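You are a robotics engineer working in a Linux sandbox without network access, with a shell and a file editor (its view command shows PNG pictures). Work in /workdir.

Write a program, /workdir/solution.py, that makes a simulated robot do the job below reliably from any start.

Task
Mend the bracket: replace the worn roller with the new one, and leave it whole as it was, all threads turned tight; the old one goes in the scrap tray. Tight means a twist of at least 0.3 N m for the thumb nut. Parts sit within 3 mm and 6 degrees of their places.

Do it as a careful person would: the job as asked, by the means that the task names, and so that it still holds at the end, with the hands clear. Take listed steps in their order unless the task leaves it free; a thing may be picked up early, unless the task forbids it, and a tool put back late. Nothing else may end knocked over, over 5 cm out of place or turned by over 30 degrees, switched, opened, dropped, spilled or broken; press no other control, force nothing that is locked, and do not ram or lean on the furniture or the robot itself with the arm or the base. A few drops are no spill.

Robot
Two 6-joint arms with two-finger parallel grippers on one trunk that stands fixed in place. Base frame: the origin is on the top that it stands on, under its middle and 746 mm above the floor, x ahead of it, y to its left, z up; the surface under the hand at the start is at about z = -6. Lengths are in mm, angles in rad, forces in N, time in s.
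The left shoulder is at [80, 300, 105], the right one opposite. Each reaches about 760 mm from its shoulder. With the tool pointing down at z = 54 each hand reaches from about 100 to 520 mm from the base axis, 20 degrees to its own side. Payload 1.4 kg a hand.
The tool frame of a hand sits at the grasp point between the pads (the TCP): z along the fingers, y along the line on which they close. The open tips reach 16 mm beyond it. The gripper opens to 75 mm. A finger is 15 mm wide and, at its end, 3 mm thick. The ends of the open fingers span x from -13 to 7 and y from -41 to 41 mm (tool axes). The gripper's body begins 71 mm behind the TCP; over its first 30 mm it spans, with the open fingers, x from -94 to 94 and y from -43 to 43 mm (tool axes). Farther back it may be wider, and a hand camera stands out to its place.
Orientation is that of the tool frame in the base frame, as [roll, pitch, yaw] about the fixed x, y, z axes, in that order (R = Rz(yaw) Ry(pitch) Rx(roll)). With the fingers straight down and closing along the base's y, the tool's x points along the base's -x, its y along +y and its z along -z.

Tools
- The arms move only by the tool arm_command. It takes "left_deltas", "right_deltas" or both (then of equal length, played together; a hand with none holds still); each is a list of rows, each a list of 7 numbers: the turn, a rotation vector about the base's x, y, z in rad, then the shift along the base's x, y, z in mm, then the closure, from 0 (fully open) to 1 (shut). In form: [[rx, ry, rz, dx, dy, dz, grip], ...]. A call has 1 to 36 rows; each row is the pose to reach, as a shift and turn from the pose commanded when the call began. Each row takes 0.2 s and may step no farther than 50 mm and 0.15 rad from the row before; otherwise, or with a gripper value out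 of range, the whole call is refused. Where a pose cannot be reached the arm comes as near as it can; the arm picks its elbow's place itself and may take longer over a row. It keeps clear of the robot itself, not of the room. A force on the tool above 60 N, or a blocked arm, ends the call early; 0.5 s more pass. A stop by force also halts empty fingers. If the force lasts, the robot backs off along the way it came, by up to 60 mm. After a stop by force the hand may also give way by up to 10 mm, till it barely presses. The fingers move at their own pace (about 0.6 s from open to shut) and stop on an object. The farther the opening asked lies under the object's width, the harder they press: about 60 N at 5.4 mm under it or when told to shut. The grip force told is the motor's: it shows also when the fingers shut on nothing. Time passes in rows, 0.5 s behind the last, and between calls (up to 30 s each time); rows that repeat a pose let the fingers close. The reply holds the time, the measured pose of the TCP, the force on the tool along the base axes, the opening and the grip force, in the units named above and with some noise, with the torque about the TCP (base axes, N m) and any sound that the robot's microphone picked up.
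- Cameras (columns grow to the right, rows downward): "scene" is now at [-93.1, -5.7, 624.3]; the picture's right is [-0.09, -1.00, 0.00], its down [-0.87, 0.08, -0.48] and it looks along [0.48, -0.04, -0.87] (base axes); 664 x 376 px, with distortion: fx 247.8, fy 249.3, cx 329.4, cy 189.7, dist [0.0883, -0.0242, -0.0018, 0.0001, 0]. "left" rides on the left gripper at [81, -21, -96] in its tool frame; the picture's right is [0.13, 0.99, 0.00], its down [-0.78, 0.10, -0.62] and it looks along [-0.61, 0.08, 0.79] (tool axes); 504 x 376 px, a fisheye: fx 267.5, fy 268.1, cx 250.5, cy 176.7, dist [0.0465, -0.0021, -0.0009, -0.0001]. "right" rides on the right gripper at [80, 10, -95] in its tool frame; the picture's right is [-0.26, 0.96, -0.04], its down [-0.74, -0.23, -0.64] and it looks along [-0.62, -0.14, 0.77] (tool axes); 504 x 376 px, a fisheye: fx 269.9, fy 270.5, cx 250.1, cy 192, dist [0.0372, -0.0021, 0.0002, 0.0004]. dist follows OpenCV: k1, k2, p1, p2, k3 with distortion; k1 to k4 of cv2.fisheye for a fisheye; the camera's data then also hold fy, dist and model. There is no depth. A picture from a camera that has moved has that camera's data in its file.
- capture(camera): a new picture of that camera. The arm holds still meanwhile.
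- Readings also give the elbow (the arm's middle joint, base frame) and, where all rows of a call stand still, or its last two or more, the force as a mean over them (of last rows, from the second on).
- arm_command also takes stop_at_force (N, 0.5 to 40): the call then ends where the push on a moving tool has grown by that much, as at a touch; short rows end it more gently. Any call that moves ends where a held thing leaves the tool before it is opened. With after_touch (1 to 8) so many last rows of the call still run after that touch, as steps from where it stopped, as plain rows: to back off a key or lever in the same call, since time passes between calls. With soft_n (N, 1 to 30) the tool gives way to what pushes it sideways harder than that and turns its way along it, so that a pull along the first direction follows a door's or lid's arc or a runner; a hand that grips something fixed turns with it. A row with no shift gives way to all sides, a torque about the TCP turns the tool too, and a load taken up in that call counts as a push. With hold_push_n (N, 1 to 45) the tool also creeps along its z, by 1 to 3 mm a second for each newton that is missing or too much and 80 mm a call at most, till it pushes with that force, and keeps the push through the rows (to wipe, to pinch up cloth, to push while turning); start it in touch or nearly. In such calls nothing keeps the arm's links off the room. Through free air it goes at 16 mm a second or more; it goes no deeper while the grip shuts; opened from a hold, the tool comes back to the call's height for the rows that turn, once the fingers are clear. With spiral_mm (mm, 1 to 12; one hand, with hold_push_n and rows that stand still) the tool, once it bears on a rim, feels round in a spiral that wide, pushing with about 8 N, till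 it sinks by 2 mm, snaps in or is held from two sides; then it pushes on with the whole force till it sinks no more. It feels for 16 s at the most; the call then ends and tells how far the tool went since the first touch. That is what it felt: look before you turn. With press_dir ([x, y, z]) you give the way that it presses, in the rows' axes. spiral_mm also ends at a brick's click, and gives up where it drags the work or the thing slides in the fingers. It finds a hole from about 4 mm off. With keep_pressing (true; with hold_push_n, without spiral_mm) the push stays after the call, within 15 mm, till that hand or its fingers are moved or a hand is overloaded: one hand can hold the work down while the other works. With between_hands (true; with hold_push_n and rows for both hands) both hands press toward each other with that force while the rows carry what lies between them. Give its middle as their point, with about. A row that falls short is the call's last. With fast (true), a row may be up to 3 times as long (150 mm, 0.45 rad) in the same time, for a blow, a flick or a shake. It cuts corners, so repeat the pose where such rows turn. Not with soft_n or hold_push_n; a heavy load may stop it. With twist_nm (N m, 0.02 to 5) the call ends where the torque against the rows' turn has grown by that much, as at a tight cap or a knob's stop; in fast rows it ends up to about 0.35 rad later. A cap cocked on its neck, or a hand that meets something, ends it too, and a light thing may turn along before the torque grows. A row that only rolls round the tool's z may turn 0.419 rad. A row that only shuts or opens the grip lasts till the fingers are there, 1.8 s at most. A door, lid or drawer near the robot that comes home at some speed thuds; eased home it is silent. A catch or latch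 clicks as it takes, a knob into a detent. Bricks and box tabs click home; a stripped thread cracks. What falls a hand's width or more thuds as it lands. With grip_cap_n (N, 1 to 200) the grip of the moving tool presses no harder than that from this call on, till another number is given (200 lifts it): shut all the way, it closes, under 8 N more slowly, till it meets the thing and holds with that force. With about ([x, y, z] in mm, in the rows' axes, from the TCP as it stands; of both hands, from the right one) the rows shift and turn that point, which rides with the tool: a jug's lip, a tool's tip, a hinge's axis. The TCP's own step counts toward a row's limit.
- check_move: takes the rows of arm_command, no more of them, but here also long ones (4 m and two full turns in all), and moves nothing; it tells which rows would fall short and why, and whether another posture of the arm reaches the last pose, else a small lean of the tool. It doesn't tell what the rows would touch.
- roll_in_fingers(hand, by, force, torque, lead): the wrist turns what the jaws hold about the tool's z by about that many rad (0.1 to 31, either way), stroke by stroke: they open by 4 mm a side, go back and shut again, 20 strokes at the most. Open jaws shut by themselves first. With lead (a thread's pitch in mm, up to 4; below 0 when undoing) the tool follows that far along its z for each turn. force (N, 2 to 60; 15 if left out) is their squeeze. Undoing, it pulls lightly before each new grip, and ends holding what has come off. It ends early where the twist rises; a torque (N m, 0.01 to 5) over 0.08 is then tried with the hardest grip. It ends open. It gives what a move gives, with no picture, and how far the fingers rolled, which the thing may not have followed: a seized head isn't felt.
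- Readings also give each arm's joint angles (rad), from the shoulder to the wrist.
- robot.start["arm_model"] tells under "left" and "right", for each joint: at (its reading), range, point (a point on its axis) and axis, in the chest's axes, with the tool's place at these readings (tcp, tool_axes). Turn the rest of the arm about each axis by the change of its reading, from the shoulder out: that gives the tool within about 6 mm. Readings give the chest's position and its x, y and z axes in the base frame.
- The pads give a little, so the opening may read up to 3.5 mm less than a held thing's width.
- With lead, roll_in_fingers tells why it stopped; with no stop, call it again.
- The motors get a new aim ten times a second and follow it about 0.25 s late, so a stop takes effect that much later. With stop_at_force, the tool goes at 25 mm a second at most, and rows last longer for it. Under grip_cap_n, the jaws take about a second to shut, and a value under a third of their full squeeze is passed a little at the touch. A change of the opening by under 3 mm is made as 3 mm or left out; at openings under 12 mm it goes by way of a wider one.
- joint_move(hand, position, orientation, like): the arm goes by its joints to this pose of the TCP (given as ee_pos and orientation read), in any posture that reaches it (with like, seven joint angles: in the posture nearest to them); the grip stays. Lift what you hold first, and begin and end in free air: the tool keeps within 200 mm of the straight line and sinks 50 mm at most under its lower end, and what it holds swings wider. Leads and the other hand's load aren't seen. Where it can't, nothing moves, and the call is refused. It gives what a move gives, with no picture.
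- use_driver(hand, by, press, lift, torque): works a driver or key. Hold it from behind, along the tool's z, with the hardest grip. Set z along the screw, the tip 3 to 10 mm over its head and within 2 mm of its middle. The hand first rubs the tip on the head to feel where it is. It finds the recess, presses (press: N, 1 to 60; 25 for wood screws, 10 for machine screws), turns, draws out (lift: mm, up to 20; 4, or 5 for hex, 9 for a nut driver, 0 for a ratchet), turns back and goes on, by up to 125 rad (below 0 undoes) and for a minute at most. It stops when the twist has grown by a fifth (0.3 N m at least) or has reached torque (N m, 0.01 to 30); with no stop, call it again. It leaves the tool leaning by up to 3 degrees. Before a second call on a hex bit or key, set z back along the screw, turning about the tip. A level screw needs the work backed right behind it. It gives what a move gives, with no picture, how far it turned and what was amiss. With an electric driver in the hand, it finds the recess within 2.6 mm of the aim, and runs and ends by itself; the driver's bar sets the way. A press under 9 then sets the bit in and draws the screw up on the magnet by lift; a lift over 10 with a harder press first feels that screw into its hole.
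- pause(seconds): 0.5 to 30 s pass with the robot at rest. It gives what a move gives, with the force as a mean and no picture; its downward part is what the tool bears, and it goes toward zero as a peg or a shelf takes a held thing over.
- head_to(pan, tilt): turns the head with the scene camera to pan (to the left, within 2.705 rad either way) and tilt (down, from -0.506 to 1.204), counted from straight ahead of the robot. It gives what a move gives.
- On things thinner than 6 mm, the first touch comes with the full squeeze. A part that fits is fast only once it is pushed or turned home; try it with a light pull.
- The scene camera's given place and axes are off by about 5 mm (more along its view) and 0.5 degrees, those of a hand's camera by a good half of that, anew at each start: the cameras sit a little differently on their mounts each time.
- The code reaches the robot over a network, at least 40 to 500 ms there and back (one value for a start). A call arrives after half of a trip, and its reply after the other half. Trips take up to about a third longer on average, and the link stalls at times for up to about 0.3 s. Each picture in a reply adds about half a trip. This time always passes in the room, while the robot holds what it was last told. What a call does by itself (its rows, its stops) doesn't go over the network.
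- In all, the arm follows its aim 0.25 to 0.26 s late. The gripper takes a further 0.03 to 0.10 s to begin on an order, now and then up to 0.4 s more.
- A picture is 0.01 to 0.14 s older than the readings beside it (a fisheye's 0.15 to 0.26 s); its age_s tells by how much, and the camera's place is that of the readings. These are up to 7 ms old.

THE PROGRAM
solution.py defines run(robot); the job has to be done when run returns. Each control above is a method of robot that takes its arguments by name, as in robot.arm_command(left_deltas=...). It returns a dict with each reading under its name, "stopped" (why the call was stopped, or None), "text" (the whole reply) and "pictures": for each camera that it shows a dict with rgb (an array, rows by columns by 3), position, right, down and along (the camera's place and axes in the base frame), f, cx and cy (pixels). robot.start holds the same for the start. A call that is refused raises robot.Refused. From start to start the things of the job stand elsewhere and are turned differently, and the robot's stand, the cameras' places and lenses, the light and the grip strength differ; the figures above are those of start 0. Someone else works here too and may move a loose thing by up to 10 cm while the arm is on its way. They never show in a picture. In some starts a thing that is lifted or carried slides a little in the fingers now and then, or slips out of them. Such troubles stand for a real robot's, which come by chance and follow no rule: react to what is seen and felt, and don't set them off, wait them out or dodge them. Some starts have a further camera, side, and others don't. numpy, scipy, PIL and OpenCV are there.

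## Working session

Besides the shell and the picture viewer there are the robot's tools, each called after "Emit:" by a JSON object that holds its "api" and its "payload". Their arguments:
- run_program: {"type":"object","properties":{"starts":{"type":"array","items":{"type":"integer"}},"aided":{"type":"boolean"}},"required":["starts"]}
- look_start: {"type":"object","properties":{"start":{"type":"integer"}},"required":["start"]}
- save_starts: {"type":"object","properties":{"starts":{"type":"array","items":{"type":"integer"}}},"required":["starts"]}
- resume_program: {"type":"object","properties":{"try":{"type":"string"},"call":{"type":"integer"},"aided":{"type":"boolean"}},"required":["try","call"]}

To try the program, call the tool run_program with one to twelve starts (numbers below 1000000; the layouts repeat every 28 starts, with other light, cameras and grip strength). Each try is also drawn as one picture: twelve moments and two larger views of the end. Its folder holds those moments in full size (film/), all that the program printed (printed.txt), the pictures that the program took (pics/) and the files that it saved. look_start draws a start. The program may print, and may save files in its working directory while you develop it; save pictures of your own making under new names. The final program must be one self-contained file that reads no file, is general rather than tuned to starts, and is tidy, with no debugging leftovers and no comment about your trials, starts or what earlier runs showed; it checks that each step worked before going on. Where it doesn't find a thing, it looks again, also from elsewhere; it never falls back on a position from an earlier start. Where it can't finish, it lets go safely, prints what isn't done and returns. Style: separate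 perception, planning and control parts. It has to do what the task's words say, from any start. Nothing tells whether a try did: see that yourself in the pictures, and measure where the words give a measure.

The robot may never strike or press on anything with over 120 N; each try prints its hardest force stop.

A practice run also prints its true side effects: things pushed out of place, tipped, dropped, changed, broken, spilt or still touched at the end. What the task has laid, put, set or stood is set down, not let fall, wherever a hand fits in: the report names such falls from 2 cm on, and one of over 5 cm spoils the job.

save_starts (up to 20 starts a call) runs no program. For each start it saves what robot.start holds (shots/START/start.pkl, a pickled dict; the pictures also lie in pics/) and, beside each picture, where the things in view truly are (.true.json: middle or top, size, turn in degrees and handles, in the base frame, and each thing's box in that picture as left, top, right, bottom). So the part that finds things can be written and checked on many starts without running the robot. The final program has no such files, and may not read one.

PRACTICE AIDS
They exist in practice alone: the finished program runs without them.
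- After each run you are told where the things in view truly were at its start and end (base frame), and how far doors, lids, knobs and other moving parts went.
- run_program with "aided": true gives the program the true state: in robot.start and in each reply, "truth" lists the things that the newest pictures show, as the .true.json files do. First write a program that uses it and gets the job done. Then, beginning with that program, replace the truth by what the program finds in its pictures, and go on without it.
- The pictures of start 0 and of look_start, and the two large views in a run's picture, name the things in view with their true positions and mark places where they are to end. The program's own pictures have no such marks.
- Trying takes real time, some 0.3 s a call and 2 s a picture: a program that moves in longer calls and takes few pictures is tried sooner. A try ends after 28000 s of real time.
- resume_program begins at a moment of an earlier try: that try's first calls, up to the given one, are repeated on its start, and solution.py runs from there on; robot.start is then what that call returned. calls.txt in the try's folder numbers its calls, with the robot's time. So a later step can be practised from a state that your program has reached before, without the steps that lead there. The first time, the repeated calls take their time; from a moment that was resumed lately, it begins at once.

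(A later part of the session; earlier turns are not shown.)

```bash
cd /workdir && cat src/d_photo.py src/f_overhead.py
```

```text
# ======================================================================================
# Perception: pictures
# ======================================================================================

class Lens:
    """Maps between points in a camera's frame and its pixels."""

    def __init__(self, picture):
        self.focal = np.array([picture["f"], picture.get("fy", picture["f"])], float)
        self.centre = np.array([picture["cx"], picture["cy"]], float)
        self.fisheye = picture.get("model") == "fisheye"
        self.k = np.r_[picture.get("dist", []), np.zeros(5)][:5]

    def _bend(self, angle):
        return 1 + angle ** 2 * np.polyval(self.k[3::-1], angle ** 2)

    def project(self, points):
        if self.fisheye:
            off = np.hypot(points[..., 0], points[..., 1]) + 1e-9
            angle = np.arctan2(off, points[..., 2])
            flat = points[..., :2] * (angle * self._bend(np.minimum(angle, 1.3)) / off)[..., None]
        else:
            k1, k2, p1, p2, k3 = self.k
            x, y = np.moveaxis(points[..., :2] / np.maximum(points[..., 2:], 1.0), -1, 0)
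            r2 = np.minimum(x * x + y * y, 2.6)
            gain = 1 + r2 * (k1 + r2 * (k2 + r2 * k3)) + 2 * (p1 * y + p2 * x).clip(-0.1, 0.1)
            flat = np.stack([x * gain + p2 * r2, y * gain + p1 * r2], -1)
        return flat * self.focal + self.centre

    def rays(self, pixels):
        flat = (np.asarray(pixels, float) - self.centre) / self.focal
        if self.fisheye:
            angle = off = norm(flat, axis=-1, keepdims=True) + 1e-9
            for _ in range(8):
                angle = off / self._bend(angle)
            return np.concatenate([flat * np.sin(angle) / off, np.cos(angle)], -1)
        rays = np.concatenate([flat, np.ones_like(flat[..., :1])], -1)
        for _ in range(12):
            rays[..., :2] -= 0.8 * (self.project(rays) - pixels) / self.focal
        return rays / norm(rays, axis=-1, keepdims=True)


def stated_pose(picture):
    pose = pose_of(picture["position"])
    axes = np.array([picture["right"], picture["down"], picture["along"]]).T
    pose[:3, :3] = Rotation.from_matrix(axes).as_matrix()
    return pose


class Match:
    """How a model lies on a picture: its offset from the guess, how firmly, and how well."""

    def __init__(self, offset, information, pull, fitting):
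        self.offset, self.information, self.pull = offset, information, pull
        self.count = len(fitting)
        self.quality = fitting.sum() / max(self.count, 12)


class Photo:
    """A picture and the pose of its camera."""

    def __init__(self, picture, camera):
        self.lens, self.camera = Lens(picture), camera
        self.rgb = cv2.GaussianBlur(np.asarray(picture["rgb"], np.float32), (0, 0), 0.5)
        self.blocked = np.ones(self.rgb.shape[:2], np.uint8)
        self.blocked[5:-5, 5:-5] = 0

    def pixels(self, points):
        return self.lens.project(apply(inv(self.camera), points))

    def on_level(self, pixels, height):
        """Where the rays through these pixels cross a level plane."""
        rays = self.lens.rays(pixels) @ self.camera[:3, :3].T
        return self.camera[:3, 3] + rays * (height - self.camera[2, 3]) / np.minimum(rays[..., 2:], -1e-3)

    def block(self, corners, margin=4):
        """Leaves out what a convex piece of the robot covers."""
        share = np.linspace(0, 1, 5)[:, None, None, None]
        points = (corners[:, None] * share + corners[None] * (1 - share)).reshape(-1, 3)
        hull = cv2.convexHull(self.pixels(points).clip(-3000, 3000).round().astype(np.int32))
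        cv2.fillConvexPoly(self.blocked, hull, 1)
        cv2.polylines(self.blocked, [hull], True, 1, 2 * margin)

    def block_balls(self, centres, radii):
        local = apply(inv(self.camera), centres)
        depths = norm(local, axis=1) if self.lens.fisheye else local[:, 2]
        for point, radius, depth in zip(local, radii, depths):
            if point[2] > 0.3 * norm(point):
                centre = tuple(int(c) for c in self.lens.project(point))
                cv2.circle(self.blocked, centre, int(self.lens.focal[0] * radius / depth) + 1, 1, -1)

    @staticmethod
    def pick(image, pixels):
        column, row = np.moveaxis(pixels.round().astype(int), -1, 0)
        return image[row.clip(0, image.shape[0] - 1), column.clip(0, image.shape[1] - 1)]

    def shows(self, points):
        return self.pick(self.blocked, self.pixels(points)) == 0

    def unhidden(self, points, model, size, owners=None, margin=0.8):
        """Which of the points neither the robot nor a solid of the model hides."""
        clear, number = self.shows(points), 0
        for solids, pose in model:
            back = inv(pose)
            eye = apply(back, self.camera[:3, 3]) / size
            local = apply(back, points) / size
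            for solid in solids:
                asked = clear if owners is None else clear & (owners != number)
                if not solid.is_mark:
                    clear[np.flatnonzero(asked)[solid.hides(eye, local[asked], margin)]] = False
                number += 1
        return clear

    def edges(self, model, size, others=()):
        """The model's visible edge points, with their outward normals in the picture and tints."""
        columns = []
        for solids, pose in model:
            eye = apply(inv(pose), self.camera[:3, 3]) / size
            for solid in solids:
                points, tangents, outward, seen = solid.outline(eye)
                seen = seen & (solid.tint is not None)
                tint = EITHER if solid.tint is None else solid.tint
                columns.append((apply(pose, points[seen] * size), tangents[seen] @ pose[:3, :3].T,
                                outward[seen] @ pose[:3, :3].T, np.tile(tint, (seen.sum(), 1)),
                                np.full(seen.sum(), len(columns))))
        points, tangents, outward, tints, owners = (np.concatenate(c) for c in zip(*columns))
        keep = self.unhidden(points, list(model) + list(others), size, owners)
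        points, pixels = points[keep], self.pixels(points[keep])
        normals = self.normals(points, tangents[keep])
        sense = (normals * (self.pixels(points + 0.1 * outward[keep]) - pixels)).sum(1)
        return points, normals * np.sign(sense)[:, None], tints[keep]

    def normals(self, points, tangents):
        way = self.pixels(points + 0.1 * tangents) - self.pixels(points)
        return way[:, ::-1] * [1, -1] / (norm(way, axis=1, keepdims=True) + 1e-12)

    @staticmethod
    def contrast(change, tints):
        return np.where(tints.any(-1), (change * tints).sum(-1), norm(change, axis=-1))

    def snap(self, pixels, normals, tints, reach):
        """The likeliest edge along each normal, and a weight from 0 to 1 for it."""
        steps = np.arange(-reach - 1.5, reach + 1.6, 0.5)
        profile = 0
        for side in (-1, 0, 1):
            line = (pixels + side * normals[:, ::-1] * [1, -1])[:, None] + normals[:, None] * steps[:, None]
            profile = profile + cv2.remap(self.rgb, line.astype(np.float32), None, cv2.INTER_CUBIC,
                                          borderMode=cv2.BORDER_REPLICATE) / 3
        response = self.contrast((profile[:, :-4] - profile[:, 4:]) / 2, tints[:, None])
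        before, peak, after, steps = response[:, :-2], response[:, 1:-1], response[:, 2:], steps[3:-3]
        merit = np.sqrt(np.abs(peak)) * np.exp(-(steps / reach) ** 2)
        merit *= (peak >= before) & (peak > after) & (peak > 3.5)
        best = np.arange(len(pixels)), merit.argmax(1)
        found = merit[best] > 0
        between = 0.25 * (before - after)[best] / np.minimum((before - 2 * peak + after)[best], -1e-6)
        shift = (steps[best[1]] + between) * found
        return pixels + normals * shift[:, None], np.minimum(peak[best] / 12, 1) * found

    def slopes(self, points, frame):
        """How the points' pixels move with the six small motions of the frame."""
        return jacobian(lambda six: self.pixels(apply(frame @ nudge(six) @ inv(frame), points)), np.zeros(6))

    def guesses(self, edges_at, frame, doubt, count):
        """A few offsets within the doubt at which the edges lie on the picture's gradients."""
        rows, columns = np.gradient(cv2.GaussianBlur(self.rgb, (0, 0), 2.0), axis=(0, 1))
        gradient = np.stack([columns, rows], -1) * (self.blocked == 0)[..., None, None]
        points, normals, tints = edges_at(np.eye(4))
        random = np.random.default_rng(0)
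        some = random.permutation(len(points))[:160]
        local, normals, tints = apply(inv(frame), points[some]), normals[some], tints[some]
        root = np.linalg.cholesky(doubt)
        best = np.zeros((1, 6))
        for width, many in ((1.2, 3000), (0.3, 1200), (0.1, 800)):
            offsets = np.vstack([best, best[np.arange(many) % len(best)]
                                 + random.normal(0, width, (many, 6)) @ root.T])
            turned = Rotation.from_rotvec(offsets[:, 3:]).as_matrix() @ local.T
            pixels = self.pixels(apply(frame, turned.transpose(0, 2, 1) + offsets[:, None, :3]))
            change = -(self.pick(gradient, pixels) * normals[:, None].astype(np.float32)).sum(-1)
            order = np.argsort(-self.contrast(change, tints).clip(-3, 8).sum(1))[:20]
            best, pixels = offsets[order], pixels[order]
        kept = [0]
        for k in range(1, len(best)):
            if min(np.abs(pixels[k] - pixels[j]).mean() for j in kept) > 2:
                kept.append(k)
        return list(best[kept[:count]])

    def refine(self, edges_at, frame, doubt, offset, reaches):
        prior = inv(doubt)
        for reach in reaches:
            moved = frame @ nudge(offset)
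            points, normals, tints = edges_at(moved @ inv(frame))
            if len(points) < 6:
                return Match(offset, np.zeros((6, 6)), np.zeros(6), np.zeros(len(points)))
            pixels = self.pixels(points)
            found, trust = self.snap(pixels, normals, tints, reach)
            slopes = (self.slopes(points, moved) * normals[..., None]).sum(1)
            wanted = ((found - pixels) * normals).sum(1) + slopes @ offset
            variance = 0.15 + 0.001 * len(points)  # neighbouring edge points share their errors
            for width in (0.6, 0.4, 0.3, 0.3, 0.3):
                miss = wanted - slopes @ offset
                weighted = slopes.T * trust / (1 + (miss / (width * reach)) ** 2) ** 1.5 / variance
                offset = np.linalg.solve(weighted @ slopes + prior, weighted @ wanted)
        return Match(offset, weighted @ slopes, weighted @ wanted, np.sqrt(trust) * (np.abs(miss) < 1.0))

    def match_edges(self, edges_at, frame, doubt, good):
        """Fits edges whose frame is uncertain by the covariance doubt; searches if the fit is not good."""
        best = self.refine(edges_at, frame, doubt, np.zeros(6), (5, 3, 2, 2))
        if best.quality < good and len(edges_at(np.eye(4))[0]) >= 6:
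            for offset in self.guesses(edges_at, frame, doubt, 3):
                other = self.refine(edges_at, frame, doubt, offset, (6, 4, 3, 2, 2))
                best = max(best, other, key=lambda match: match.quality)
        return best

    def match(self, model, size, doubt, others=(), good=1.0):
        """Fits a model, moved as one piece about the frame of its first member."""
        def edges_at(motion):
            return self.edges([(solids, motion @ pose) for solids, pose in model], size, others)
        return self.match_edges(edges_at, model[0][1], doubt, good)


# ======================================================================================
# Perception: the hand in its own camera
# ======================================================================================

TIP = 16.0
FULL_OPENING = 75.0
# Cross sections of a finger in the tool frame: rear and front x, inner and outer y from its pad, z.
FINGER = np.array([(-7.0, 6.06, -0.09, 2.76, 15.95), (-30.1, 5.93, 1.11, 7.6, -10.77),
                   (-59.7, 6.13, 2.65, 21.65, -45.0), (-76.0, 6.2, 3.0, 29.0, -62.0), (-80.0, 6.2, 3.0, 29.0, -75.0)])
PALM = np.array([(x, y, z) for x in (-90, 8) for y in (-70, 70) for z in (-68, -130)], float)


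def hand_pieces(opening):
    """The corners of convex pieces that cover the gripper, in the tool frame."""
    return [PALM] + [np.array([(x, side * (opening / 2 + y), cut[4]) for cut in cuts for x in cut[:2] for y in cut[2:4]])
                     for side in (1, -1) for cuts in (FINGER[:2], FINGER[1:])]


def finger_outline(opening):
    """Points and tangents on the outline that the open fingers show to their camera."""
    points, tangents = [], []
    for side in (1, -1):
        def corner(cut, x, y):
            return np.array([FINGER[cut, x], side * (opening / 2 + FINGER[cut, y]), FINGER[cut, 4]])
        rear = corner(0, 0, 2)
        chain = [rear + 0.8 * (corner(2, 0, 2) - rear), rear, corner(0, 1, 2), corner(0, 1, 3),
                 corner(1, 1, 3), corner(2, 1, 3)]
        for start, end, count in zip(chain, chain[1:], (24, 4, 1, 12, 20)):
            points += [start + (end - start) * (k + 1) / (count + 1) for k in range(count)]
            tangents += [side * (end - start) / norm(end - start)] * count
    return np.array(points), np.array(tangents)


def find_mount(picture, stated, opening):
    """The camera's true pose in the tool frame, from the fingers' outline, and the fit's quality."""
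    photo = Photo(picture, stated)
    points, tangents = finger_outline(opening)

    def edges_at(motion):
        moved = apply(motion, points)
        return moved, photo.normals(moved, tangents @ motion[:3, :3].T), np.tile(DARK, (len(points), 1))
    match = photo.match_edges(edges_at, stated, spread(2.5, 2.5, 4, 0.004, 0.004, 0.004), 1.1)
    return stated @ inv(nudge(match.offset)), match.quality


# ======================================================================================
# Perception: the table seen from above
# ======================================================================================

CELL = 3.0
GRID = np.stack(np.meshgrid(np.arange(-120, 780, CELL), np.arange(-750, 750, CELL), [0.0], indexing="ij"), -1)[:, :, 0]


def at_cells(chart, points):
    cells = ((points - GRID[0, 0])[..., :2] / CELL).round().astype(int).clip(0, np.array(chart.shape[:2]) - 1)
    return chart[cells[..., 0], cells[..., 1]]


class Blob:
    """A patch of one colour: how strong it is, its middle, its long side's bearing and its extent."""

    def __init__(self, strength, points):
        middle, extent, degrees = cv2.minAreaRect(points[:, :2].astype(np.float32))
        self.strength, self.middle = strength, np.r_[middle, 0.0]
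        self.yaw = np.radians(degrees + 90 * (extent[1] > extent[0]))
        self.width, self.length = np.sort(extent) + CELL


class Overhead:
    """The logarithmic colours of a photo, laid out on a level plane."""

    def __init__(self, photo, level):
        points = GRID + UP * level
        sight = points - photo.camera[:3, 3]
        self.seen = photo.shows(points) & (-sight[..., 2] > 0.36 * norm(sight, axis=-1))
        self.seen &= sight @ photo.camera[:3, 2] > 0.56 * norm(sight, axis=-1)
        rgb = cv2.remap(photo.rgb, photo.pixels(points).astype(np.float32), None, cv2.INTER_LINEAR)
        self.colours = np.log(rgb + 12)

    def smooth(self, chart, width):
        seen = self.seen.astype(np.float32)
        return cv2.GaussianBlur(chart * seen, (0, 0), width / CELL) / (cv2.GaussianBlur(seen, (0, 0), width / CELL) + 1e-6)

    def plain(self, sample, steepest):
        """The cells that form one even surface with most of the sample cells, shadows of a soft slope aside."""
        sample = sample & self.seen
        if sample.sum() < 100:
            return np.zeros_like(self.seen)
        change = self.colours - np.median(self.colours[sample], axis=0)
        change = np.array([self.smooth(change[..., k], 2.5) for k in range(3)])
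        light = change.mean(0)
        slope = norm(np.gradient(change, CELL, axis=(1, 2)), axis=0).max(0)
        even = self.seen & (norm(change - light, axis=0) < 0.16) & (np.abs(light) < 0.8) & (slope < steepest)
        labels = ndimage.label(ndimage.binary_opening(even, iterations=2))[0]
        return (labels > 0) & (np.bincount(labels[sample], minlength=labels.max() + 1) > 0.06 * sample.sum())[labels]

    def blobs(self, colour, width, count=5):
        """The patches, of about this width, that stand out most by a colour."""
        signal = self.colours @ np.float32(colour)
        merit = (self.smooth(signal, width / 4) - self.smooth(signal, 1.2 * width)) * self.seen
        signal, found = self.smooth(signal, 2), []
        while len(found) < count and merit.max() > 0.08:
            peak = np.unravel_index(merit.argmax(), merit.shape)
            distance = norm(GRID - GRID[peak], axis=-1)
            floor = np.median(signal[self.seen & (distance < width / 3)]) - 0.55 * merit[peak]
            labels = ndimage.label(self.seen & ((signal > floor) | (distance < width / 3)) & (distance < 260))[0]
            patch = labels == labels[peak]
            found.append(Blob(merit[peak], GRID[patch]))
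            merit[(patch & (distance < 4 * width)) | (distance < width)] = 0
        return found


def bracket_guesses(photo):
    """Poses of the bracket that pairs of nut-like patches suggest."""
    nuts = [blob for blob in Overhead(photo, 106).blobs(NUT.colour, NUT.width, 8) if blob.length < 70]
    return [flat_pose(*(a.middle + b.middle)[:2] / 2, bearing(b.middle - a.middle))
            for a in nuts for b in nuts if abs(norm(b.middle - a.middle) - 1.92 * POST_X) < 25]


def find_tray(photo):
    """The pose of the scrap tray, if the photo shows all of it."""
    for blob in Overhead(photo, TRAY_HEIGHT / 2).blobs(RED, 80, 3):
        if 95 < blob.width < 160 and 115 < blob.length < 185 and blob.strength > 0.3:
            return flat_pose(*blob.middle[:2], blob.yaw)
    return None
```

```bash
cd /workdir && cat tools/build.sh tools/rec.py tools/tr.sh tools/dev.py tools/show.py tools/onetry.py; ls runs | tail -30
```

```text
#!/bin/bash
# build.sh [run step [stop]] [extra files via EXTRA]
cd /workdir
{ cat src/*.py; echo; if [ -n "$1" -a "$1" != "-" ]; then echo "RESUME=('$1',$2)"; else echo RESUME=None; fi; echo "STOP=${3:-None}"; cat $EXTRA tools/rec.py; } > solution.py
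python -m py_compile solution.py && { [ -n "$1" -a "$1" != "-" ] && grep "== step $2 " runs/$1/trace.txt; true; }


# ---- development only: records every call, traces, checkpoints
import pickle as _pickle, time as _time, traceback as _tb, sys as _sys
class _Rec:
    def __init__(s,robot): s._r=robot; s.start=robot.start; s.Refused=robot.Refused; s.log=[]; s.truth=robot.start.get('truth'); s.n=0; s.views=[]; s.t=0
    def __getattr__(s,name):
        def call(**kw):
            t=_time.time(); s.n+=1; r=getattr(s._r,name)(**kw); q=dict(r); s.truth=r.get('truth',s.truth); s.t=r.get('time',s.t)
            q['pictures']={k:{**p,'rgb':cv2.imencode('.png',p['rgb'])[1]} for k,p in r.get('pictures',{}).items()}
            for p in r.get('pictures',{}).values(): p['n']=s.n
            s.log.append((name,kw,q,_time.time()-t,s.n))
            ex=[l[:230] for l in r['text'].split('\n') if not l.startswith(('left_','right_','time','chest','head','taken','stops so far','every row is in')) and 'joints allow' not in l]
            if ex: print('   #',s.n,name,ex)
            return r
        return call
_G=globals(); _J=[None]; _R=[None]
class _P(_pickle.Pickler):
    def persistent_id(s,o):
        if isinstance(o,_Rec): return 'robot'
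        if isinstance(o,(Kind,type)):
            for k,v in _G.items():
                if v is o and (isinstance(o,Kind) or o.__module__==Kind.__module__): return k
class _U(_pickle.Unpickler):
    def persistent_load(s,k): return _R[0] if k=='robot' else _G[k]
def _st(a):
    sc=_J[0].scene; B=inv(sc.calibration.bracket); T=B@a.tool; e=six_of(inv(a.goal@TO_TIPS)@a.tool@TO_TIPS)*[1,1,1,1e3,1e3,1e3]
    t=f"{a.side[0]} tips {(tips_of(T)/sc.size).round(1)} err {e.round(1)} F {a.force} Tz {a.torque[2]} o {a.opening}"
    if a.load: P=B@sc.pose(a.load); t+=f" part {(apply(P,[(x*sc.size,0,0) for x in a.load.kind.holes])/sc.size).round(1).ravel()}"
    return t
def _trace(cls,name,after):
    f=getattr(cls,name)
    def g(*a,**k):
        r=f(*a,**k); t=after(r,*a,**k)
        if t: print(f' {_R[0].n} {name}',t)
        return r
    setattr(cls,name,g)
def _caller():
    f=_sys._getframe(); out=[]
    while f and len(out)<3:
        if f.f_code.co_name not in('g','<lambda>','_caller','follow','<genexpr>'): out.append(f.f_code.co_name)
        f=f.f_back
    return '<'.join(out)
_pi=Photo.__init__
def _init(s,picture,camera): _pi(s,picture,camera); s.n=picture.get('n',0)
Photo.__init__=_init
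def _m(m,ph,model,size,doubt,others=(),good=1):
    mo=model[0][1]@nudge(m.offset)@inv(model[0][1])
    _R[0].views.append(dict(n=ph.n,tag=_caller(),camera=ph.camera,pose=mo@model[0][1],size=size,pts=ph.edges([(q,mo@p) for q,p in model],size,others)[0],blocked=np.packbits(ph.blocked)))
    return f"[{_caller()}] n={m.count} q={m.quality:.2f} {(m.offset*[1,1,1,57,57,57]).round(1)}"
_trace(Photo,'match',_m)
_trace(Arm,'play',lambda r,a,*x,**k:f'[{_caller()}] '+_st(a))
_trace(Scene,'gauge',lambda r,s,part,ph:f'{r} '+_st(part.holder))
_trace(Scene,'spot',lambda r,s,part,ph,**k:f'{part.name} {r} '+(str(part.pose[:3,3].round(1)) if r else ''))
_at=Job.attempt; _K=[-1]
def _attempt(s,words,action):
    _J[0]=s; R=_R[0]
    if _K[0]<RESUME[1] if RESUME else False: _K[0]+=1; return True
    if STOP is not None and _K[0]>=STOP: raise SystemExit
    print(f'== step {_K[0]} {words} call {R.n} t {R.t} size {s.scene.size:.4f} bracket',s.scene.calibration.state[-3:]*[1,1,57.3]); _P(open(f'state{_K[0]}.pkl','wb')).dump((R.n,R.start,s.__dict__)); _K[0]+=1
    return _at(s,words,action)
Job.attempt=_attempt
_ji=Job.__init__
def _jinit(s,robot):
    if not RESUME: return _ji(s,robot)
    robot.n,robot.start,d=_U(open(f'/workdir/runs/{RESUME[0]}/state{RESUME[1]}.pkl','rb')).load(); _ji(s,robot); s.__dict__.update(d); s.arms[0].other,s.arms[1].other=s.arms[::-1]
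Job.__init__=_jinit
_run=run
def run(robot):
    np.set_printoptions(precision=2,suppress=True,linewidth=250)
    R=_R[0]=_Rec(robot); t=_time.time(); out=_sys.stdout; _sys.stdout=open('trace.txt','w',buffering=1)
    try: _run(R)
    except SystemExit: pass
    except Exception: print('CRASH',_tb.format_exc().replace('\n','\nCRASH '))
    finally:
        _sys.stdout=out; L=open('trace.txt').read().split('\n')
        print('\n'.join(l[:200] for l in L if l and not l.startswith((' ','==')))[-900:]); print([l[:60] for l in L if l.startswith('==')][-1:])
        _pickle.dump((R.start,R.log),open('log.pkl','wb')); _pickle.dump(R.views,open('views.pkl','wb')); print('real',round(_time.time()-t),'cpu',round(_time.process_time()))
Arm.sounds=""
Handler.holding=False
#!/bin/bash
# tr.sh run from to : compact trace between call numbers
awk -v a=${2:-0} -v b=${3:-99999} '{n=($1=="#")?$2:$1; if (n+0>0) cur=n+0; if ((cur>=a&&cur<=b)) print}' /workdir/runs/$1/trace.txt | sed -E 's/ +/ /g; s/\[ /[/g; s/ \]/]/g; s/ play//; s/<(attempt|remove|install)//g; s/_m<//; s/look_at_bracket<look_at_bracket/bracket/; s/ err \[[^]]*\]/'"${ERR:+&}"'/' | cut -c1-${W:-190}
import sys,glob,types,pickle,numpy as np,cv2
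sys.path.insert(0,'/workdir/tools')
from sheet import sheet
np.set_printoptions(precision=2,suppress=True,linewidth=200)
def load(files=None):
    src=''.join(open(f).read() for f in (files or sorted(glob.glob('/workdir/src/*.py'))))
    open('/workdir/view/built.py','w').write(src)
    m=types.ModuleType('built'); sys.modules['built']=m; exec(compile(src,'/workdir/view/built.py','exec'),m.__dict__); return m
def draw(photo,pts=None,z=2,rot=True,col=(0,255,0),im=None):
    if im is None: im=cv2.resize(photo.rgb.clip(0,255).astype(np.uint8)[:,:,::-1],None,fx=z,fy=z,interpolation=cv2.INTER_CUBIC)
    if pts is not None and len(pts):
        for u in photo.pixels(pts): cv2.circle(im,tuple(np.round(((u+0.5)*z-0.5)*8).astype(int)),7,col,-1,cv2.LINE_AA,3)
    return cv2.rotate(im,cv2.ROTATE_180) if rot else im
class FakeRobot:
    class Refused(Exception): pass
    def check_move(s,**k): return {'text':'every row is in reach'}
def state(m,run,k):
    R=FakeRobot()
    class U(pickle.Unpickler):
        def persistent_load(s,key): return R if key=='robot' else m.__dict__[key]
    n,start,d=U(open(f'/workdir/runs/{run}/state{k}.pkl','rb')).load()
    R.start=start
    j=m.Job.__new__(m.Job); j.__dict__.update(d); return j
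def log(run):
    start,L=pickle.load(open(f'/workdir/runs/{run}/log.pkl','rb')); return start,{e[4]:e for e in L}
def pic(L,n):
    p=dict(list(L[n][2]['pictures'].values())[0]); p['rgb']=cv2.imdecode(p['rgb'],1); return p
def at_pic(m,j,L,n):
    "sets the arm to where it was at capture n and gives the photo"
    side=L[n][1]['camera']; arm=[a for a in j.arms if a.side==side][0]
    for k in range(n,min(L)-1,-1):
        if 'left_opening' in L[k][2]:
            for a in j.arms: a._read(L[k][2])
            break
    p=pic(L,n); arm.angles=arm.chain.inverse(m.stated_pose(p)@m.inv(arm.stated_mount),arm.angles)
    return j.scene.photo(arm,p)
"show.py run n[:k][f] ... : picture n with the k-th match's points; f = full frame"
import sys; sys.path.insert(0,'/workdir/tools')
from dev import *
m=load(); ims=[]; labels=[]
for a in sys.argv[1:]:
    if '_start' in a: start,L=log(a); V=pickle.load(open(f'/workdir/runs/{a}/views.pkl','rb')); continue
    full=a.endswith('f'); n,_,k=a.rstrip('f').partition(':'); n=int(n); vs=[v for v in V if v['n']==n]
    if not vs: ims.append(draw(m.Photo(pic(L,n),np.eye(4)),z=1,rot=L[n][1]['camera'] in('left','right'))); labels.append(a); continue
    v=vs[int(k or 0)]; ph=m.Photo(pic(L,n),v['camera']); rot=ph.lens.fisheye
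    if full or not len(v['pts']): ims.append(draw(ph,v['pts'],z=1,rot=rot)); labels.append(a); continue
    ph.rgb=255*(ph.rgb/255)**0.7
    u=ph.pixels(v['pts']); c=(u.min(0)+u.max(0))/2; z=float(np.clip(min(420/(np.ptp(u[:,0])+1),310/(np.ptp(u[:,1])+1)),1,6))
    for pts in (None,v['pts']):
        im=draw(ph,pts,z=z,rot=False); im=cv2.getRectSubPix(im,(504,376),tuple(map(float,c*z)))
        ims.append(cv2.rotate(im,cv2.ROTATE_180) if rot else im); labels.append(a)
sheet(ims,2 if len(ims)<=4 else 4,'/workdir/view/a.png',1.0 if len(ims)<=4 else 0.7,labels)
ATTEMPTS=2
def _gu(s,undone): print('Not done',undone[0])
Job.give_up=_gu
016_start30
016_start37
016_start41
016_start46
016_start48
016_start49
016_start50
016_start51
017_start48
018_start102
018_start107
018_start42
018_start55
018_start69
018_start76
018_start77
018_start78
019_start0
020_start104
020_start105
020_start32
020_start33
020_start34
020_start35
020_start36
020_start38
020_start39
020_start40
020_start43
020_start98
```

```bash
cd /workdir && cat src/e_calib.py | sed -n 1,160p
```

```text
# ======================================================================================
# Perception: where the hands truly are
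# ======================================================================================

JOINTS = [0, 1, 3, 4, 5, 6]  # the readings list a fixed joint among the six that move
TABLE_UNDER_BASE = 4.0


class Chain:
    """The kinematics of one arm as its motors tell them."""

    def __init__(self, start, side):
        model, chest = start["arm_model"][side], np.array(start["chest position"])
        self.rest = np.array(model["at"])[JOINTS]
        self.limits = np.array(model["range"])[JOINTS]
        self.pivots = np.array(model["point"])[JOINTS] + chest
        axes = np.array(model["axis"])[JOINTS]
        self.axes = axes / norm(axes, axis=1, keepdims=True)
        self.rest_tool = pose_of(np.array(model["tcp"]) + chest)
        self.rest_tool[:3, :3] = Rotation.from_matrix(np.array(model["tool_axes"]).T).as_matrix()
        self.foot = self.pivots[0] * [1, 1, 0]

    def forward(self, angles):
        """The tool's pose, and the joints' pivots and axes."""
        motion, pivots, axes = np.eye(4), [], []
        for pivot, axis, turn in zip(self.pivots, self.axes, angles - self.rest):
            pivots.append(motion[:3, :3] @ pivot + motion[:3, 3])
            axes.append(motion[:3, :3] @ axis)
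            step = pose_of(turn=axis * turn)
            step[:3, 3] = pivot - step[:3, :3] @ pivot
            motion = motion @ step
        return motion @ self.rest_tool, np.array(pivots), np.array(axes)

    def inverse(self, pose, angles=None):
        """Joint angles for a pose, regardless of their limits; None if it is too far."""
        if angles is None:
            swing = bearing(pose[:3, 3] - self.foot)
            heading = bearing(np.cross(pose[:3, 1], UP))
            angles = self.rest.copy()
            angles[[0, 5]] = np.array([swing, wrap(heading - swing)]) * np.sign(self.axes[[0, 5], 2])
        for _ in range(40):
            tool, pivots, axes = self.forward(angles)
            turn = cv2.Rodrigues(pose[:3, :3] @ tool[:3, :3].T)[0][:, 0]
            miss = np.r_[pose[:3, 3] - tool[:3, 3], 200 * turn]
            if norm(miss) < 0.01:
                return angles
            slopes = np.hstack([np.cross(axes, tool[:3, 3] - pivots), 200 * axes])
            step = np.linalg.solve(slopes @ slopes.T + 10 * np.eye(6), slopes @ miss)
            angles = angles + step * min(1, 0.4 / np.abs(step).max())
        return None

    def slack(self, angles):
        """How far the nearest joint is from its limit."""
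        return np.minimum(angles - self.limits[:, 0], self.limits[:, 1] - angles).min()

    def loads(self, angles):
        """The torque of the arm's own weight on each joint, roughly, in N m."""
        tool, pivots, axes = self.forward(angles)
        centres = np.array([pivots[0], (pivots[1] + pivots[2]) / 2, (pivots[2] + pivots[3]) / 2,
                            pivots[3], pivots[4], pivots[5] + 40 * tool[:3, 2]])
        weights = np.triu(np.tile([0, 12.0, 9.0, 5.0, 4.0, 8.0], (6, 1))) / 1000
        levers = weights @ centres - weights.sum(1)[:, None] * pivots
        return levers[:, 0] * axes[:, 1] - levers[:, 1] * axes[:, 0]


class Calibration:
    """A Kalman filter over each arm's errors, the size of the things and the bracket's place.

    An arm errs by its joints' zeros, their sag under load, the seat of its base, the seat of its
    camera, and the play in its joints, which is new after each move.
    """

    ARM_DOUBT = dict(zero=[0.01, 0.015, 0.015, 0.04, 0.04, 0.04], sag=[1e-5, 0.001, 0.002, 0.003, 0.003, 1e-5],
                     base=[7, 7, 6, 0.015, 0.015, 0.015], mount=[0.15] * 3 + [0.001] * 3,
                     play=[0.002, 0.0008, 0.001, 0.001, 0.0012, 0.002])
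    USUAL_SAG = [0, 0.0006, 0.0015, 0.011, 0.005, 0]

    def __init__(self, start):
        self.chains = {side: Chain(start, side) for side in ("left", "right")}
        self.mounts = {}
        doubts = {(side, name): sigmas for side in self.chains for name, sigmas in self.ARM_DOUBT.items()}
        doubts.update(size=[0.04], bracket=[8, 8, 0.04])
        ends = np.cumsum([len(sigmas) for sigmas in doubts.values()])
        self.slots = {key: np.arange(end - len(doubts[key]), end) for key, end in zip(doubts, ends)}
        self.state = np.zeros(ends[-1])
        self.doubt = spread(*np.concatenate(list(doubts.values())))
        self.state[self.slots["size"]] = 0.96
        for side in self.chains:
            self.state[self.slots[side, "sag"]] = self.USUAL_SAG
            self.state[self.slots[side, "base"][2]] = TABLE_UNDER_BASE

    @property
    def size(self):
        return self.state[self.slots["size"][0]]

    @property
    def bracket(self):
        return flat_pose(*self.state[self.slots["bracket"]])

    def reset(self, key, values, sigmas):
        slot = self.slots[key]
        self.state[slot] = values
        self.doubt[slot] = self.doubt[:, slot] = 0
        self.doubt[slot, slot] = np.square(sigmas)

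    def place_bracket(self, pose):
        self.reset("bracket", [*pose[:2, 3], yaw_of(pose)], [8, 8, 0.04])

    def loosen(self, key, sigmas):
        self.doubt[self.slots[key], self.slots[key]] += np.square(sigmas)

    def arm_moved(self, side):
        self.reset((side, "play"), 0, self.ARM_DOUBT["play"])

    def _errors(self, side, angles, state):
        zero, sag, play = (state[self.slots[side, name]] for name in ("zero", "sag", "play"))
        return zero + play + sag * self.chains[side].loads(angles)

    def tool(self, side, angles, state=None):
        """The tool's true pose at these joint readings."""
        state = self.state if state is None else state
        bent = angles + self._errors(side, angles, state)
        return nudge(state[self.slots[side, "base"]]) @ self.chains[side].forward(bent)[0]

    def camera(self, side, angles, state=None):
        state = self.state if state is None else state
        return self.tool(side, angles, state) @ nudge(state[self.slots[side, "mount"]]) @ self.mounts[side]

    def angles_for(self, side, tool, near=None):
        """The joint readings at which the tool truly has this pose; None if it is too far."""
        bent = self.chains[side].inverse(inv(nudge(self.state[self.slots[side, "base"]])) @ tool, near)
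        if bent is None:
            return None
        angles = bent - self._errors(side, bent, self.state)
        return bent - self._errors(side, angles, self.state)

    def sensitivity(self, side, angles, frame=None):
        """How a frame (by default the bracket's) seems to move in the hand's camera with the state."""
        def seen(state):
            pose = flat_pose(*state[self.slots["bracket"]]) if frame is None else frame
            pose = inv(self.camera(side, angles, state)) @ pose
            pose[:3, 3] *= self.size / state[self.slots["size"][0]]
            return pose
        back = inv(seen(self.state))
        change = jacobian(lambda state: back @ seen(state), self.state)
        return change[[0, 1, 2, 2, 0, 1], [3, 3, 3, 1, 2, 0]]

    def learn(self, sensitivity, match):
        """Takes in a match of the bracket."""
        shared = self.doubt @ sensitivity.T
        gain = shared @ inv(np.eye(6) + match.information @ sensitivity @ shared)
        self.state = self.state + gain @ match.pull
        self.doubt = self.doubt - gain @ match.information @ shared.T
        self.doubt = (self.doubt + self.doubt.T) / 2
```

```bash
cd /workdir && for r in 020_start43 020_start105 020_start39; do echo "### $r"; grep -E "^(==|While|Not|CRASH)" runs/$r/trace.txt | cut -c1-170 | tail -22; done; W=200 ERR=1 tools/tr.sh 020_start43 20 110 | grep -v "check_move" | head -60
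```

```text
### 020_start43
== step -1 find the things call 0 t 0 size 0.9600 bracket [0. 0. 0.]
== step 0 take off the thumb nut call 23 t 39.9 size 0.9401 bracket [ 252.89  -74.73 -145.61]
While trying to take off the thumb nut: the left arm was cut short: out of reach
While trying to take off the thumb nut: something is in the left hand's way
While trying to take off the thumb nut: something is in the left hand's way
While trying to take off the thumb nut: something is in the left hand's way
While trying to take off the thumb nut: something is in the left hand's way
While trying to take off the thumb nut: something is in the left hand's way
Not done: take off the thumb nut; take off the thumb nut; take off the bush; take off the bush; take off the idler arm; take off the axle brace; take off the spacer; take
== step 1 lay down what is held call 233 t 180.6 size 0.9409 bracket [ 254.92  -75.25 -146.04]
== step 2 lay down what is held call 233 t 180.6 size 0.9409 bracket [ 254.92  -75.25 -146.04]
== step 3 take the hands clear call 233 t 180.6 size 0.9409 bracket [ 254.92  -75.25 -146.04]
While trying to take the hands clear: something is in the left hand's way
While trying to take the hands clear: something is in the left hand's way
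While trying to take the hands clear: something is in the left hand's way
While trying to take the hands clear: something is in the left hand's way
While trying to take the hands clear: something is in the left hand's way
While trying to take the hands clear: something is in the left hand's way
### 020_start105
== step 0 take off the thumb nut call 23 t 41.3 size 0.9381 bracket [ 367.95 -154.14 -120.82]
== step 1 take off the thumb nut call 145 t 290.2 size 0.9424 bracket [ 373.82 -157.01 -121.56]
== step 2 take off the bush call 233 t 475.5 size 0.9451 bracket [ 374.16 -156.68 -120.99]
== step 3 take off the bush call 254 t 509.0 size 0.9444 bracket [ 375.15 -156.39 -120.87]
== step 4 take off the idler arm call 274 t 539.1 size 0.9445 bracket [ 374.27 -155.79 -120.86]
== step 5 take off the axle brace call 295 t 573.0 size 0.9446 bracket [ 374.54 -156.49 -120.98]
== step 6 take off the spacer call 317 t 607.4 size 0.9445 bracket [ 375.08 -156.94 -120.96]
== step 7 take off the retaining ring call 340 t 649.9 size 0.9445 bracket [ 374.74 -156.64 -120.94]
== step 8 put the worn roller in the scrap tray call 381 t 732.9 size 0.9440 bracket [ 374.78 -156.85 -120.68]
== step 9 fit the new roller call 429 t 816.7 size 0.9437 bracket [ 375.68 -156.78 -120.74]
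== step 10 fit the retaining ring call 527 t 889.2 size 0.9436 bracket [ 375.25 -155.78 -120.6 ]
== step 11 fit the spacer call 575 t 960.3 size 0.9433 bracket [ 376.23 -156.51 -120.71]
While trying to fit the spacer: the spacer is out of reach
While trying to fit the spacer: the fingers missed the spacer
While trying to fit the spacer: the fingers missed the spacer
While trying to fit the spacer: the fingers missed the spacer
While trying to fit the spacer: the spacer is out of reach
While trying to fit the spacer: the fingers missed the spacer
Not done: fit the spacer; fit the axle brace; fit the idler arm; fit the bush; fit the bush; fit the thumb nut; fit the thumb nut; take the hands clear
== step 12 lay down what is held call 869 t 1271.2 size 0.9433 bracket [ 376.31 -156.72 -121.16]
== step 13 lay down what is held call 869 t 1271.2 size 0.9433 bracket [ 376.31 -156.72 -121.16]
== step 14 take the hands clear call 869 t 1271.2 size 0.9433 bracket [ 376.31 -156.72 -121.16]
### 020_start39
While trying to fit the bush: the right arm was cut short: out of reach
While trying to fit the bush: the right arm was cut short: out of reach
While trying to fit the bush: the right arm was cut short: out of reach
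While trying to fit the bush: the right arm was cut short: out of reach
While trying to fit the bush: the right arm was cut short: out of reach
While trying to fit the bush: the right arm was cut short: out of reach
Not done: fit the bush; fit the thumb nut; fit the thumb nut; take the hands clear
== step 16 lay down what is held call 1018 t 1279.4 size 0.9712 bracket [380.26 -88.81 -64.64]
While trying to lay down what is held: the right arm was cut short: out of reach
While trying to lay down what is held: the right arm was cut short: out of reach
While trying to lay down what is held: the right arm was cut short: out of reach
While trying to lay down what is held: the right arm was cut short: out of reach
While trying to lay down what is held: the right arm was cut short: out of reach
While trying to lay down what is held: the right arm was cut short: out of reach
== step 17 lay down what is held call 1030 t 1286.4 size 0.9712 bracket [380.26 -88.81 -64.64]
== step 18 take the hands clear call 1030 t 1286.4 size 0.9712 bracket [380.26 -88.81 -64.64]
While trying to take the hands clear: the right arm was cut short: out of reach
While trying to take the hands clear: the right arm was cut short: out of reach
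While trying to take the hands clear: the right arm was cut short: out of reach
While trying to take the hands clear: the right arm was cut short: out of reach
While trying to take the hands clear: the right arm was cut short: out of reach
While trying to take the hands clear: the right arm was cut short: out of reach
 21 [travel<look_around<get_bearings] r tips [349.6 279.2 192.5] err [-0.4 0.8 -0.9 -3.2 -117. -0.5] F [-0.4 0. 0.1] Tz 0.03 o 74.9
 23 match [fit<spot] n=131 q=0.10 [-1.6 -0.1 -0. 0. -0. 0.]
 23 match [fit<spot] n=66 q=0.00 [0. 0. 0. 0. 0. 0.]
 23 match [fit<spot] n=142 q=0.17 [23.5 3.1 1.2 0. 0. -0.]
 23 spot new roller False 
 23 match [fit<spot] n=142 q=0.93 [11.2 -5.6 0.9 -0. -0. 0.]
 23 match [fit<spot] n=85 q=0.13 [0.6 17.3 -0.1 -0. 0. 0.]
 23 match [fit<spot] n=83 q=0.18 [-14.8 34.4 -1.8 -0. -0. -0.]
 23 match [fit<spot] n=142 q=0.06 [-10.9 -1.3 0.3 -0. -0. 0.]
 23 match [fit<spot] n=91 q=0.00 [0. 0. 0. 0. 0. 0.]
 23 spot new roller True [323.8 -548.7 0.9]
== step 0 take off the thumb nut call 23 t 39.9 size 0.9401 bracket [252.89 -74.73 -145.61]
```

```bash
cd /workdir && W=260 ERR=1 tools/tr.sh 020_start43 24 233 | grep -v "^ # [0-9]* check_move" | head -24; echo; grep check_move runs/020_start43/trace.txt | cut -c1-330| awk 'NR<3 || NR%40==0'; grep -c check_move runs/020_start43/trace.txt; echo; grep -n -m3 "While" runs/020_start39/trace.txt
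```

```text
 194 [travel<go_to_rest<make_way] r tips [196.2 251.5 190.7] err [0.8 -0.5 0.7 -5.1 -107.3 1.6] F [-0.3 0.9 -0.1] Tz 0.02 o 74.9
 195 [travel<hover<touch_plate] l tips [134.3 -58.7 157.5] err [-1.2 -2.5 -1.3 -0.3 -2.8 -7.1] F [-0.6 1.1 -0.3] Tz 0.01 o 74.9
 196 match [bracket] n=197 q=0.90 [-14.5 -7.3 -5.9 -2.8 1.9 -2.4]
 197 [travel<hover<touch_plate] l tips [134.7 -55.5 157.6] err [-0.5 0.4 -0.6 -0.6 4.7 -0.5] F [-0.7 2.8 -0.9] Tz 0.0 o 74.9
 198 match [bracket] n=217 q=0.89 [0.9 -0.4 -0.7 -0. -0.1 -0.2]
 199 [move<touch_plate<plate_held] l tips [148.7 -28.3 156.9] err [-1.4 -0.6 -0.2 -2.4 0.9 -0.5] F [-0.1 1.9 -1.] Tz 0.03 o 14.4
 200 [move<touch_plate<plate_held] l tips [148.7 -26.3 48.3] err [-0.8 1.9 -2.5 -4.4 0.9 -0.5] F [0. -0.1 1.6] Tz 0.01 o 14.4
 201 match [bracket] n=220 q=0.83 [1.3 0.6 -0.1 0.1 -0.1 0.1]
 202 [move<touch_plate<plate_held] l tips [148.3 -25.9 29.5] err [-0.4 1.9 -1.8 -3.5 2. 0.8] F [0.1 0. 0.1] Tz -0.01 o 14.4
 203 [settle<touch_plate<plate_held] l tips [146.7 -27. 26.6] err [0.6 -0.4 0.4 0.4 2.2 0.9] F [-0.2 -1.6 -0.2] Tz 0.01 o 14.4
 205 [move<touch_plate<plate_held] l tips [147.6 -26.3 20.4] err [0.1 2.1 -4.3 -3.5 2. 0.9] F [-1.4 1.3 4.6] Tz -0.01 o 14.4
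 # 206 arm_command ["left hand out of reach, approached as far as the arm can: row 9 (row 9: the arm would meet the robot's body; short by 10.0 mm and 0.035 rad)"]
While trying to take off the thumb nut: the left arm was cut short: out of reach
 208 [travel<go_to_rest<make_way] r tips [138. 196.7 192.1] err [-0.4 -1.3 -0.7 -1.2 -107.5 3.3] F [0.4 -0.1 -0.4] Tz 0.0 o 74.9
 209 [move<travel<hover] l tips [128.3 -76.9 78.5] err [-0.1 -62.7 39.7 216.7 -19.2 -24.4] F [0.1 0.2 -1.1] Tz -0.02 o 14.4
 210 [travel<hover<touch_plate] l tips [113.3 -110. 100.3] err [36.8 -49.1 37.1 212.2 -23.4 -23.6] F [0.3 0. 0.] Tz -0.01 o 74.9
 211 [settle<travel<hover] l tips [111.8 -99.5 114.7] err [32.4 -36.8 26.6 154. -36.2 -34.9] F [0.8 -2.8 0.9] Tz -0.01 o 74.9
 212 [settle<travel<hover] l tips [111.5 -98.8 114.6] err [32.5 -36.1 26.8 153.8 -37. -35.9] F [-0.2 0.3 -1.2] Tz -0.03 o 74.9
 213 [settle<travel<hover] l tips [111.5 -98.8 114.6] err [32.5 -36.1 26.8 153.8 -37. -35.9] F [0.1 0.1 -1.1] Tz 0.01 o 74.9
While trying to take off the thumb nut: something is in the left hand's way
 215 [travel<hover<touch_plate] l tips [114.3 -104.6 106.5] err [33.2 -43.6 32.9 189.2 -33.6 -36.7] F [0.5 -0.4 -0.2] Tz -0.01 o 74.9
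 216 [settle<travel<hover] l tips [111. -97.7 113.3] err [32.9 -35.2 28.3 153.4 -29.5 -41.] F [-1.1 2.3 -2.1] Tz -0.03 o 74.9
 217 [settle<travel<hover] l tips [112.3 -97.6 113.9] err [31.6 -35.4 27.9 153.4 -31.9 -37.4] F [0.5 0.4 -1.1] Tz -0.02 o 74.9
 218 [settle<travel<hover] l tips [112.3 -97.6 113.8] err [31.6 -35.5 27.9 153.4 -31.9 -37.4] F [1.3 -0.1 0.] Tz -0.03 o 74.9

   # 24 check_move ['right hand would fall short: row 1, 15, 16, 17, 18, 19, 20, 21, 22 (row 1: joint 4 at its end (1 is at the shoulder); short by 150.0 mm and 0.855 rad; another posture of the arm reaches the last pose)']
   # 25 check_move ['right hand would fall short: row 15, 16, 17, 18, 19, 20, 21, 22 (row 15: the arm would meet the other arm; short by 8.0 mm and 0.244 rad; another posture of the arm reaches the last pose)']
   # 63 check_move ['right hand would fall short: row 1, 21, 22 (row 1: joint 4 at its end (1 is at the shoulder); short by 150.0 mm and 0.855 rad; another posture of the arm reaches the last pose)']
   # 103 check_move ['right hand would fall short: row 19, 20 (row 19: joint 6 at its end (1 is at the shoulder); short by 8.0 mm and 2.496 rad; another posture of the arm reaches the last pose)']
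   # 143 check_move ['right hand would fall short: row 1, 19, 20 (row 1: joint 4 at its end (1 is at the shoulder); short by 150.0 mm and 0.855 rad; another posture of the arm reaches the last pose)']
   # 183 check_move ['right hand would fall short: row 1, 22, 23 (row 1: joint 4 at its end (1 is at the shoulder); short by 150.0 mm and 0.855 rad; another posture of the arm reaches the last pose)']
169

1069:While trying to fit the bush: the right arm was cut short: out of reach
1071:While trying to fit the bush: the right arm was cut short: out of reach
1073:While trying to fit the bush: the right arm was cut short: out of reach
```

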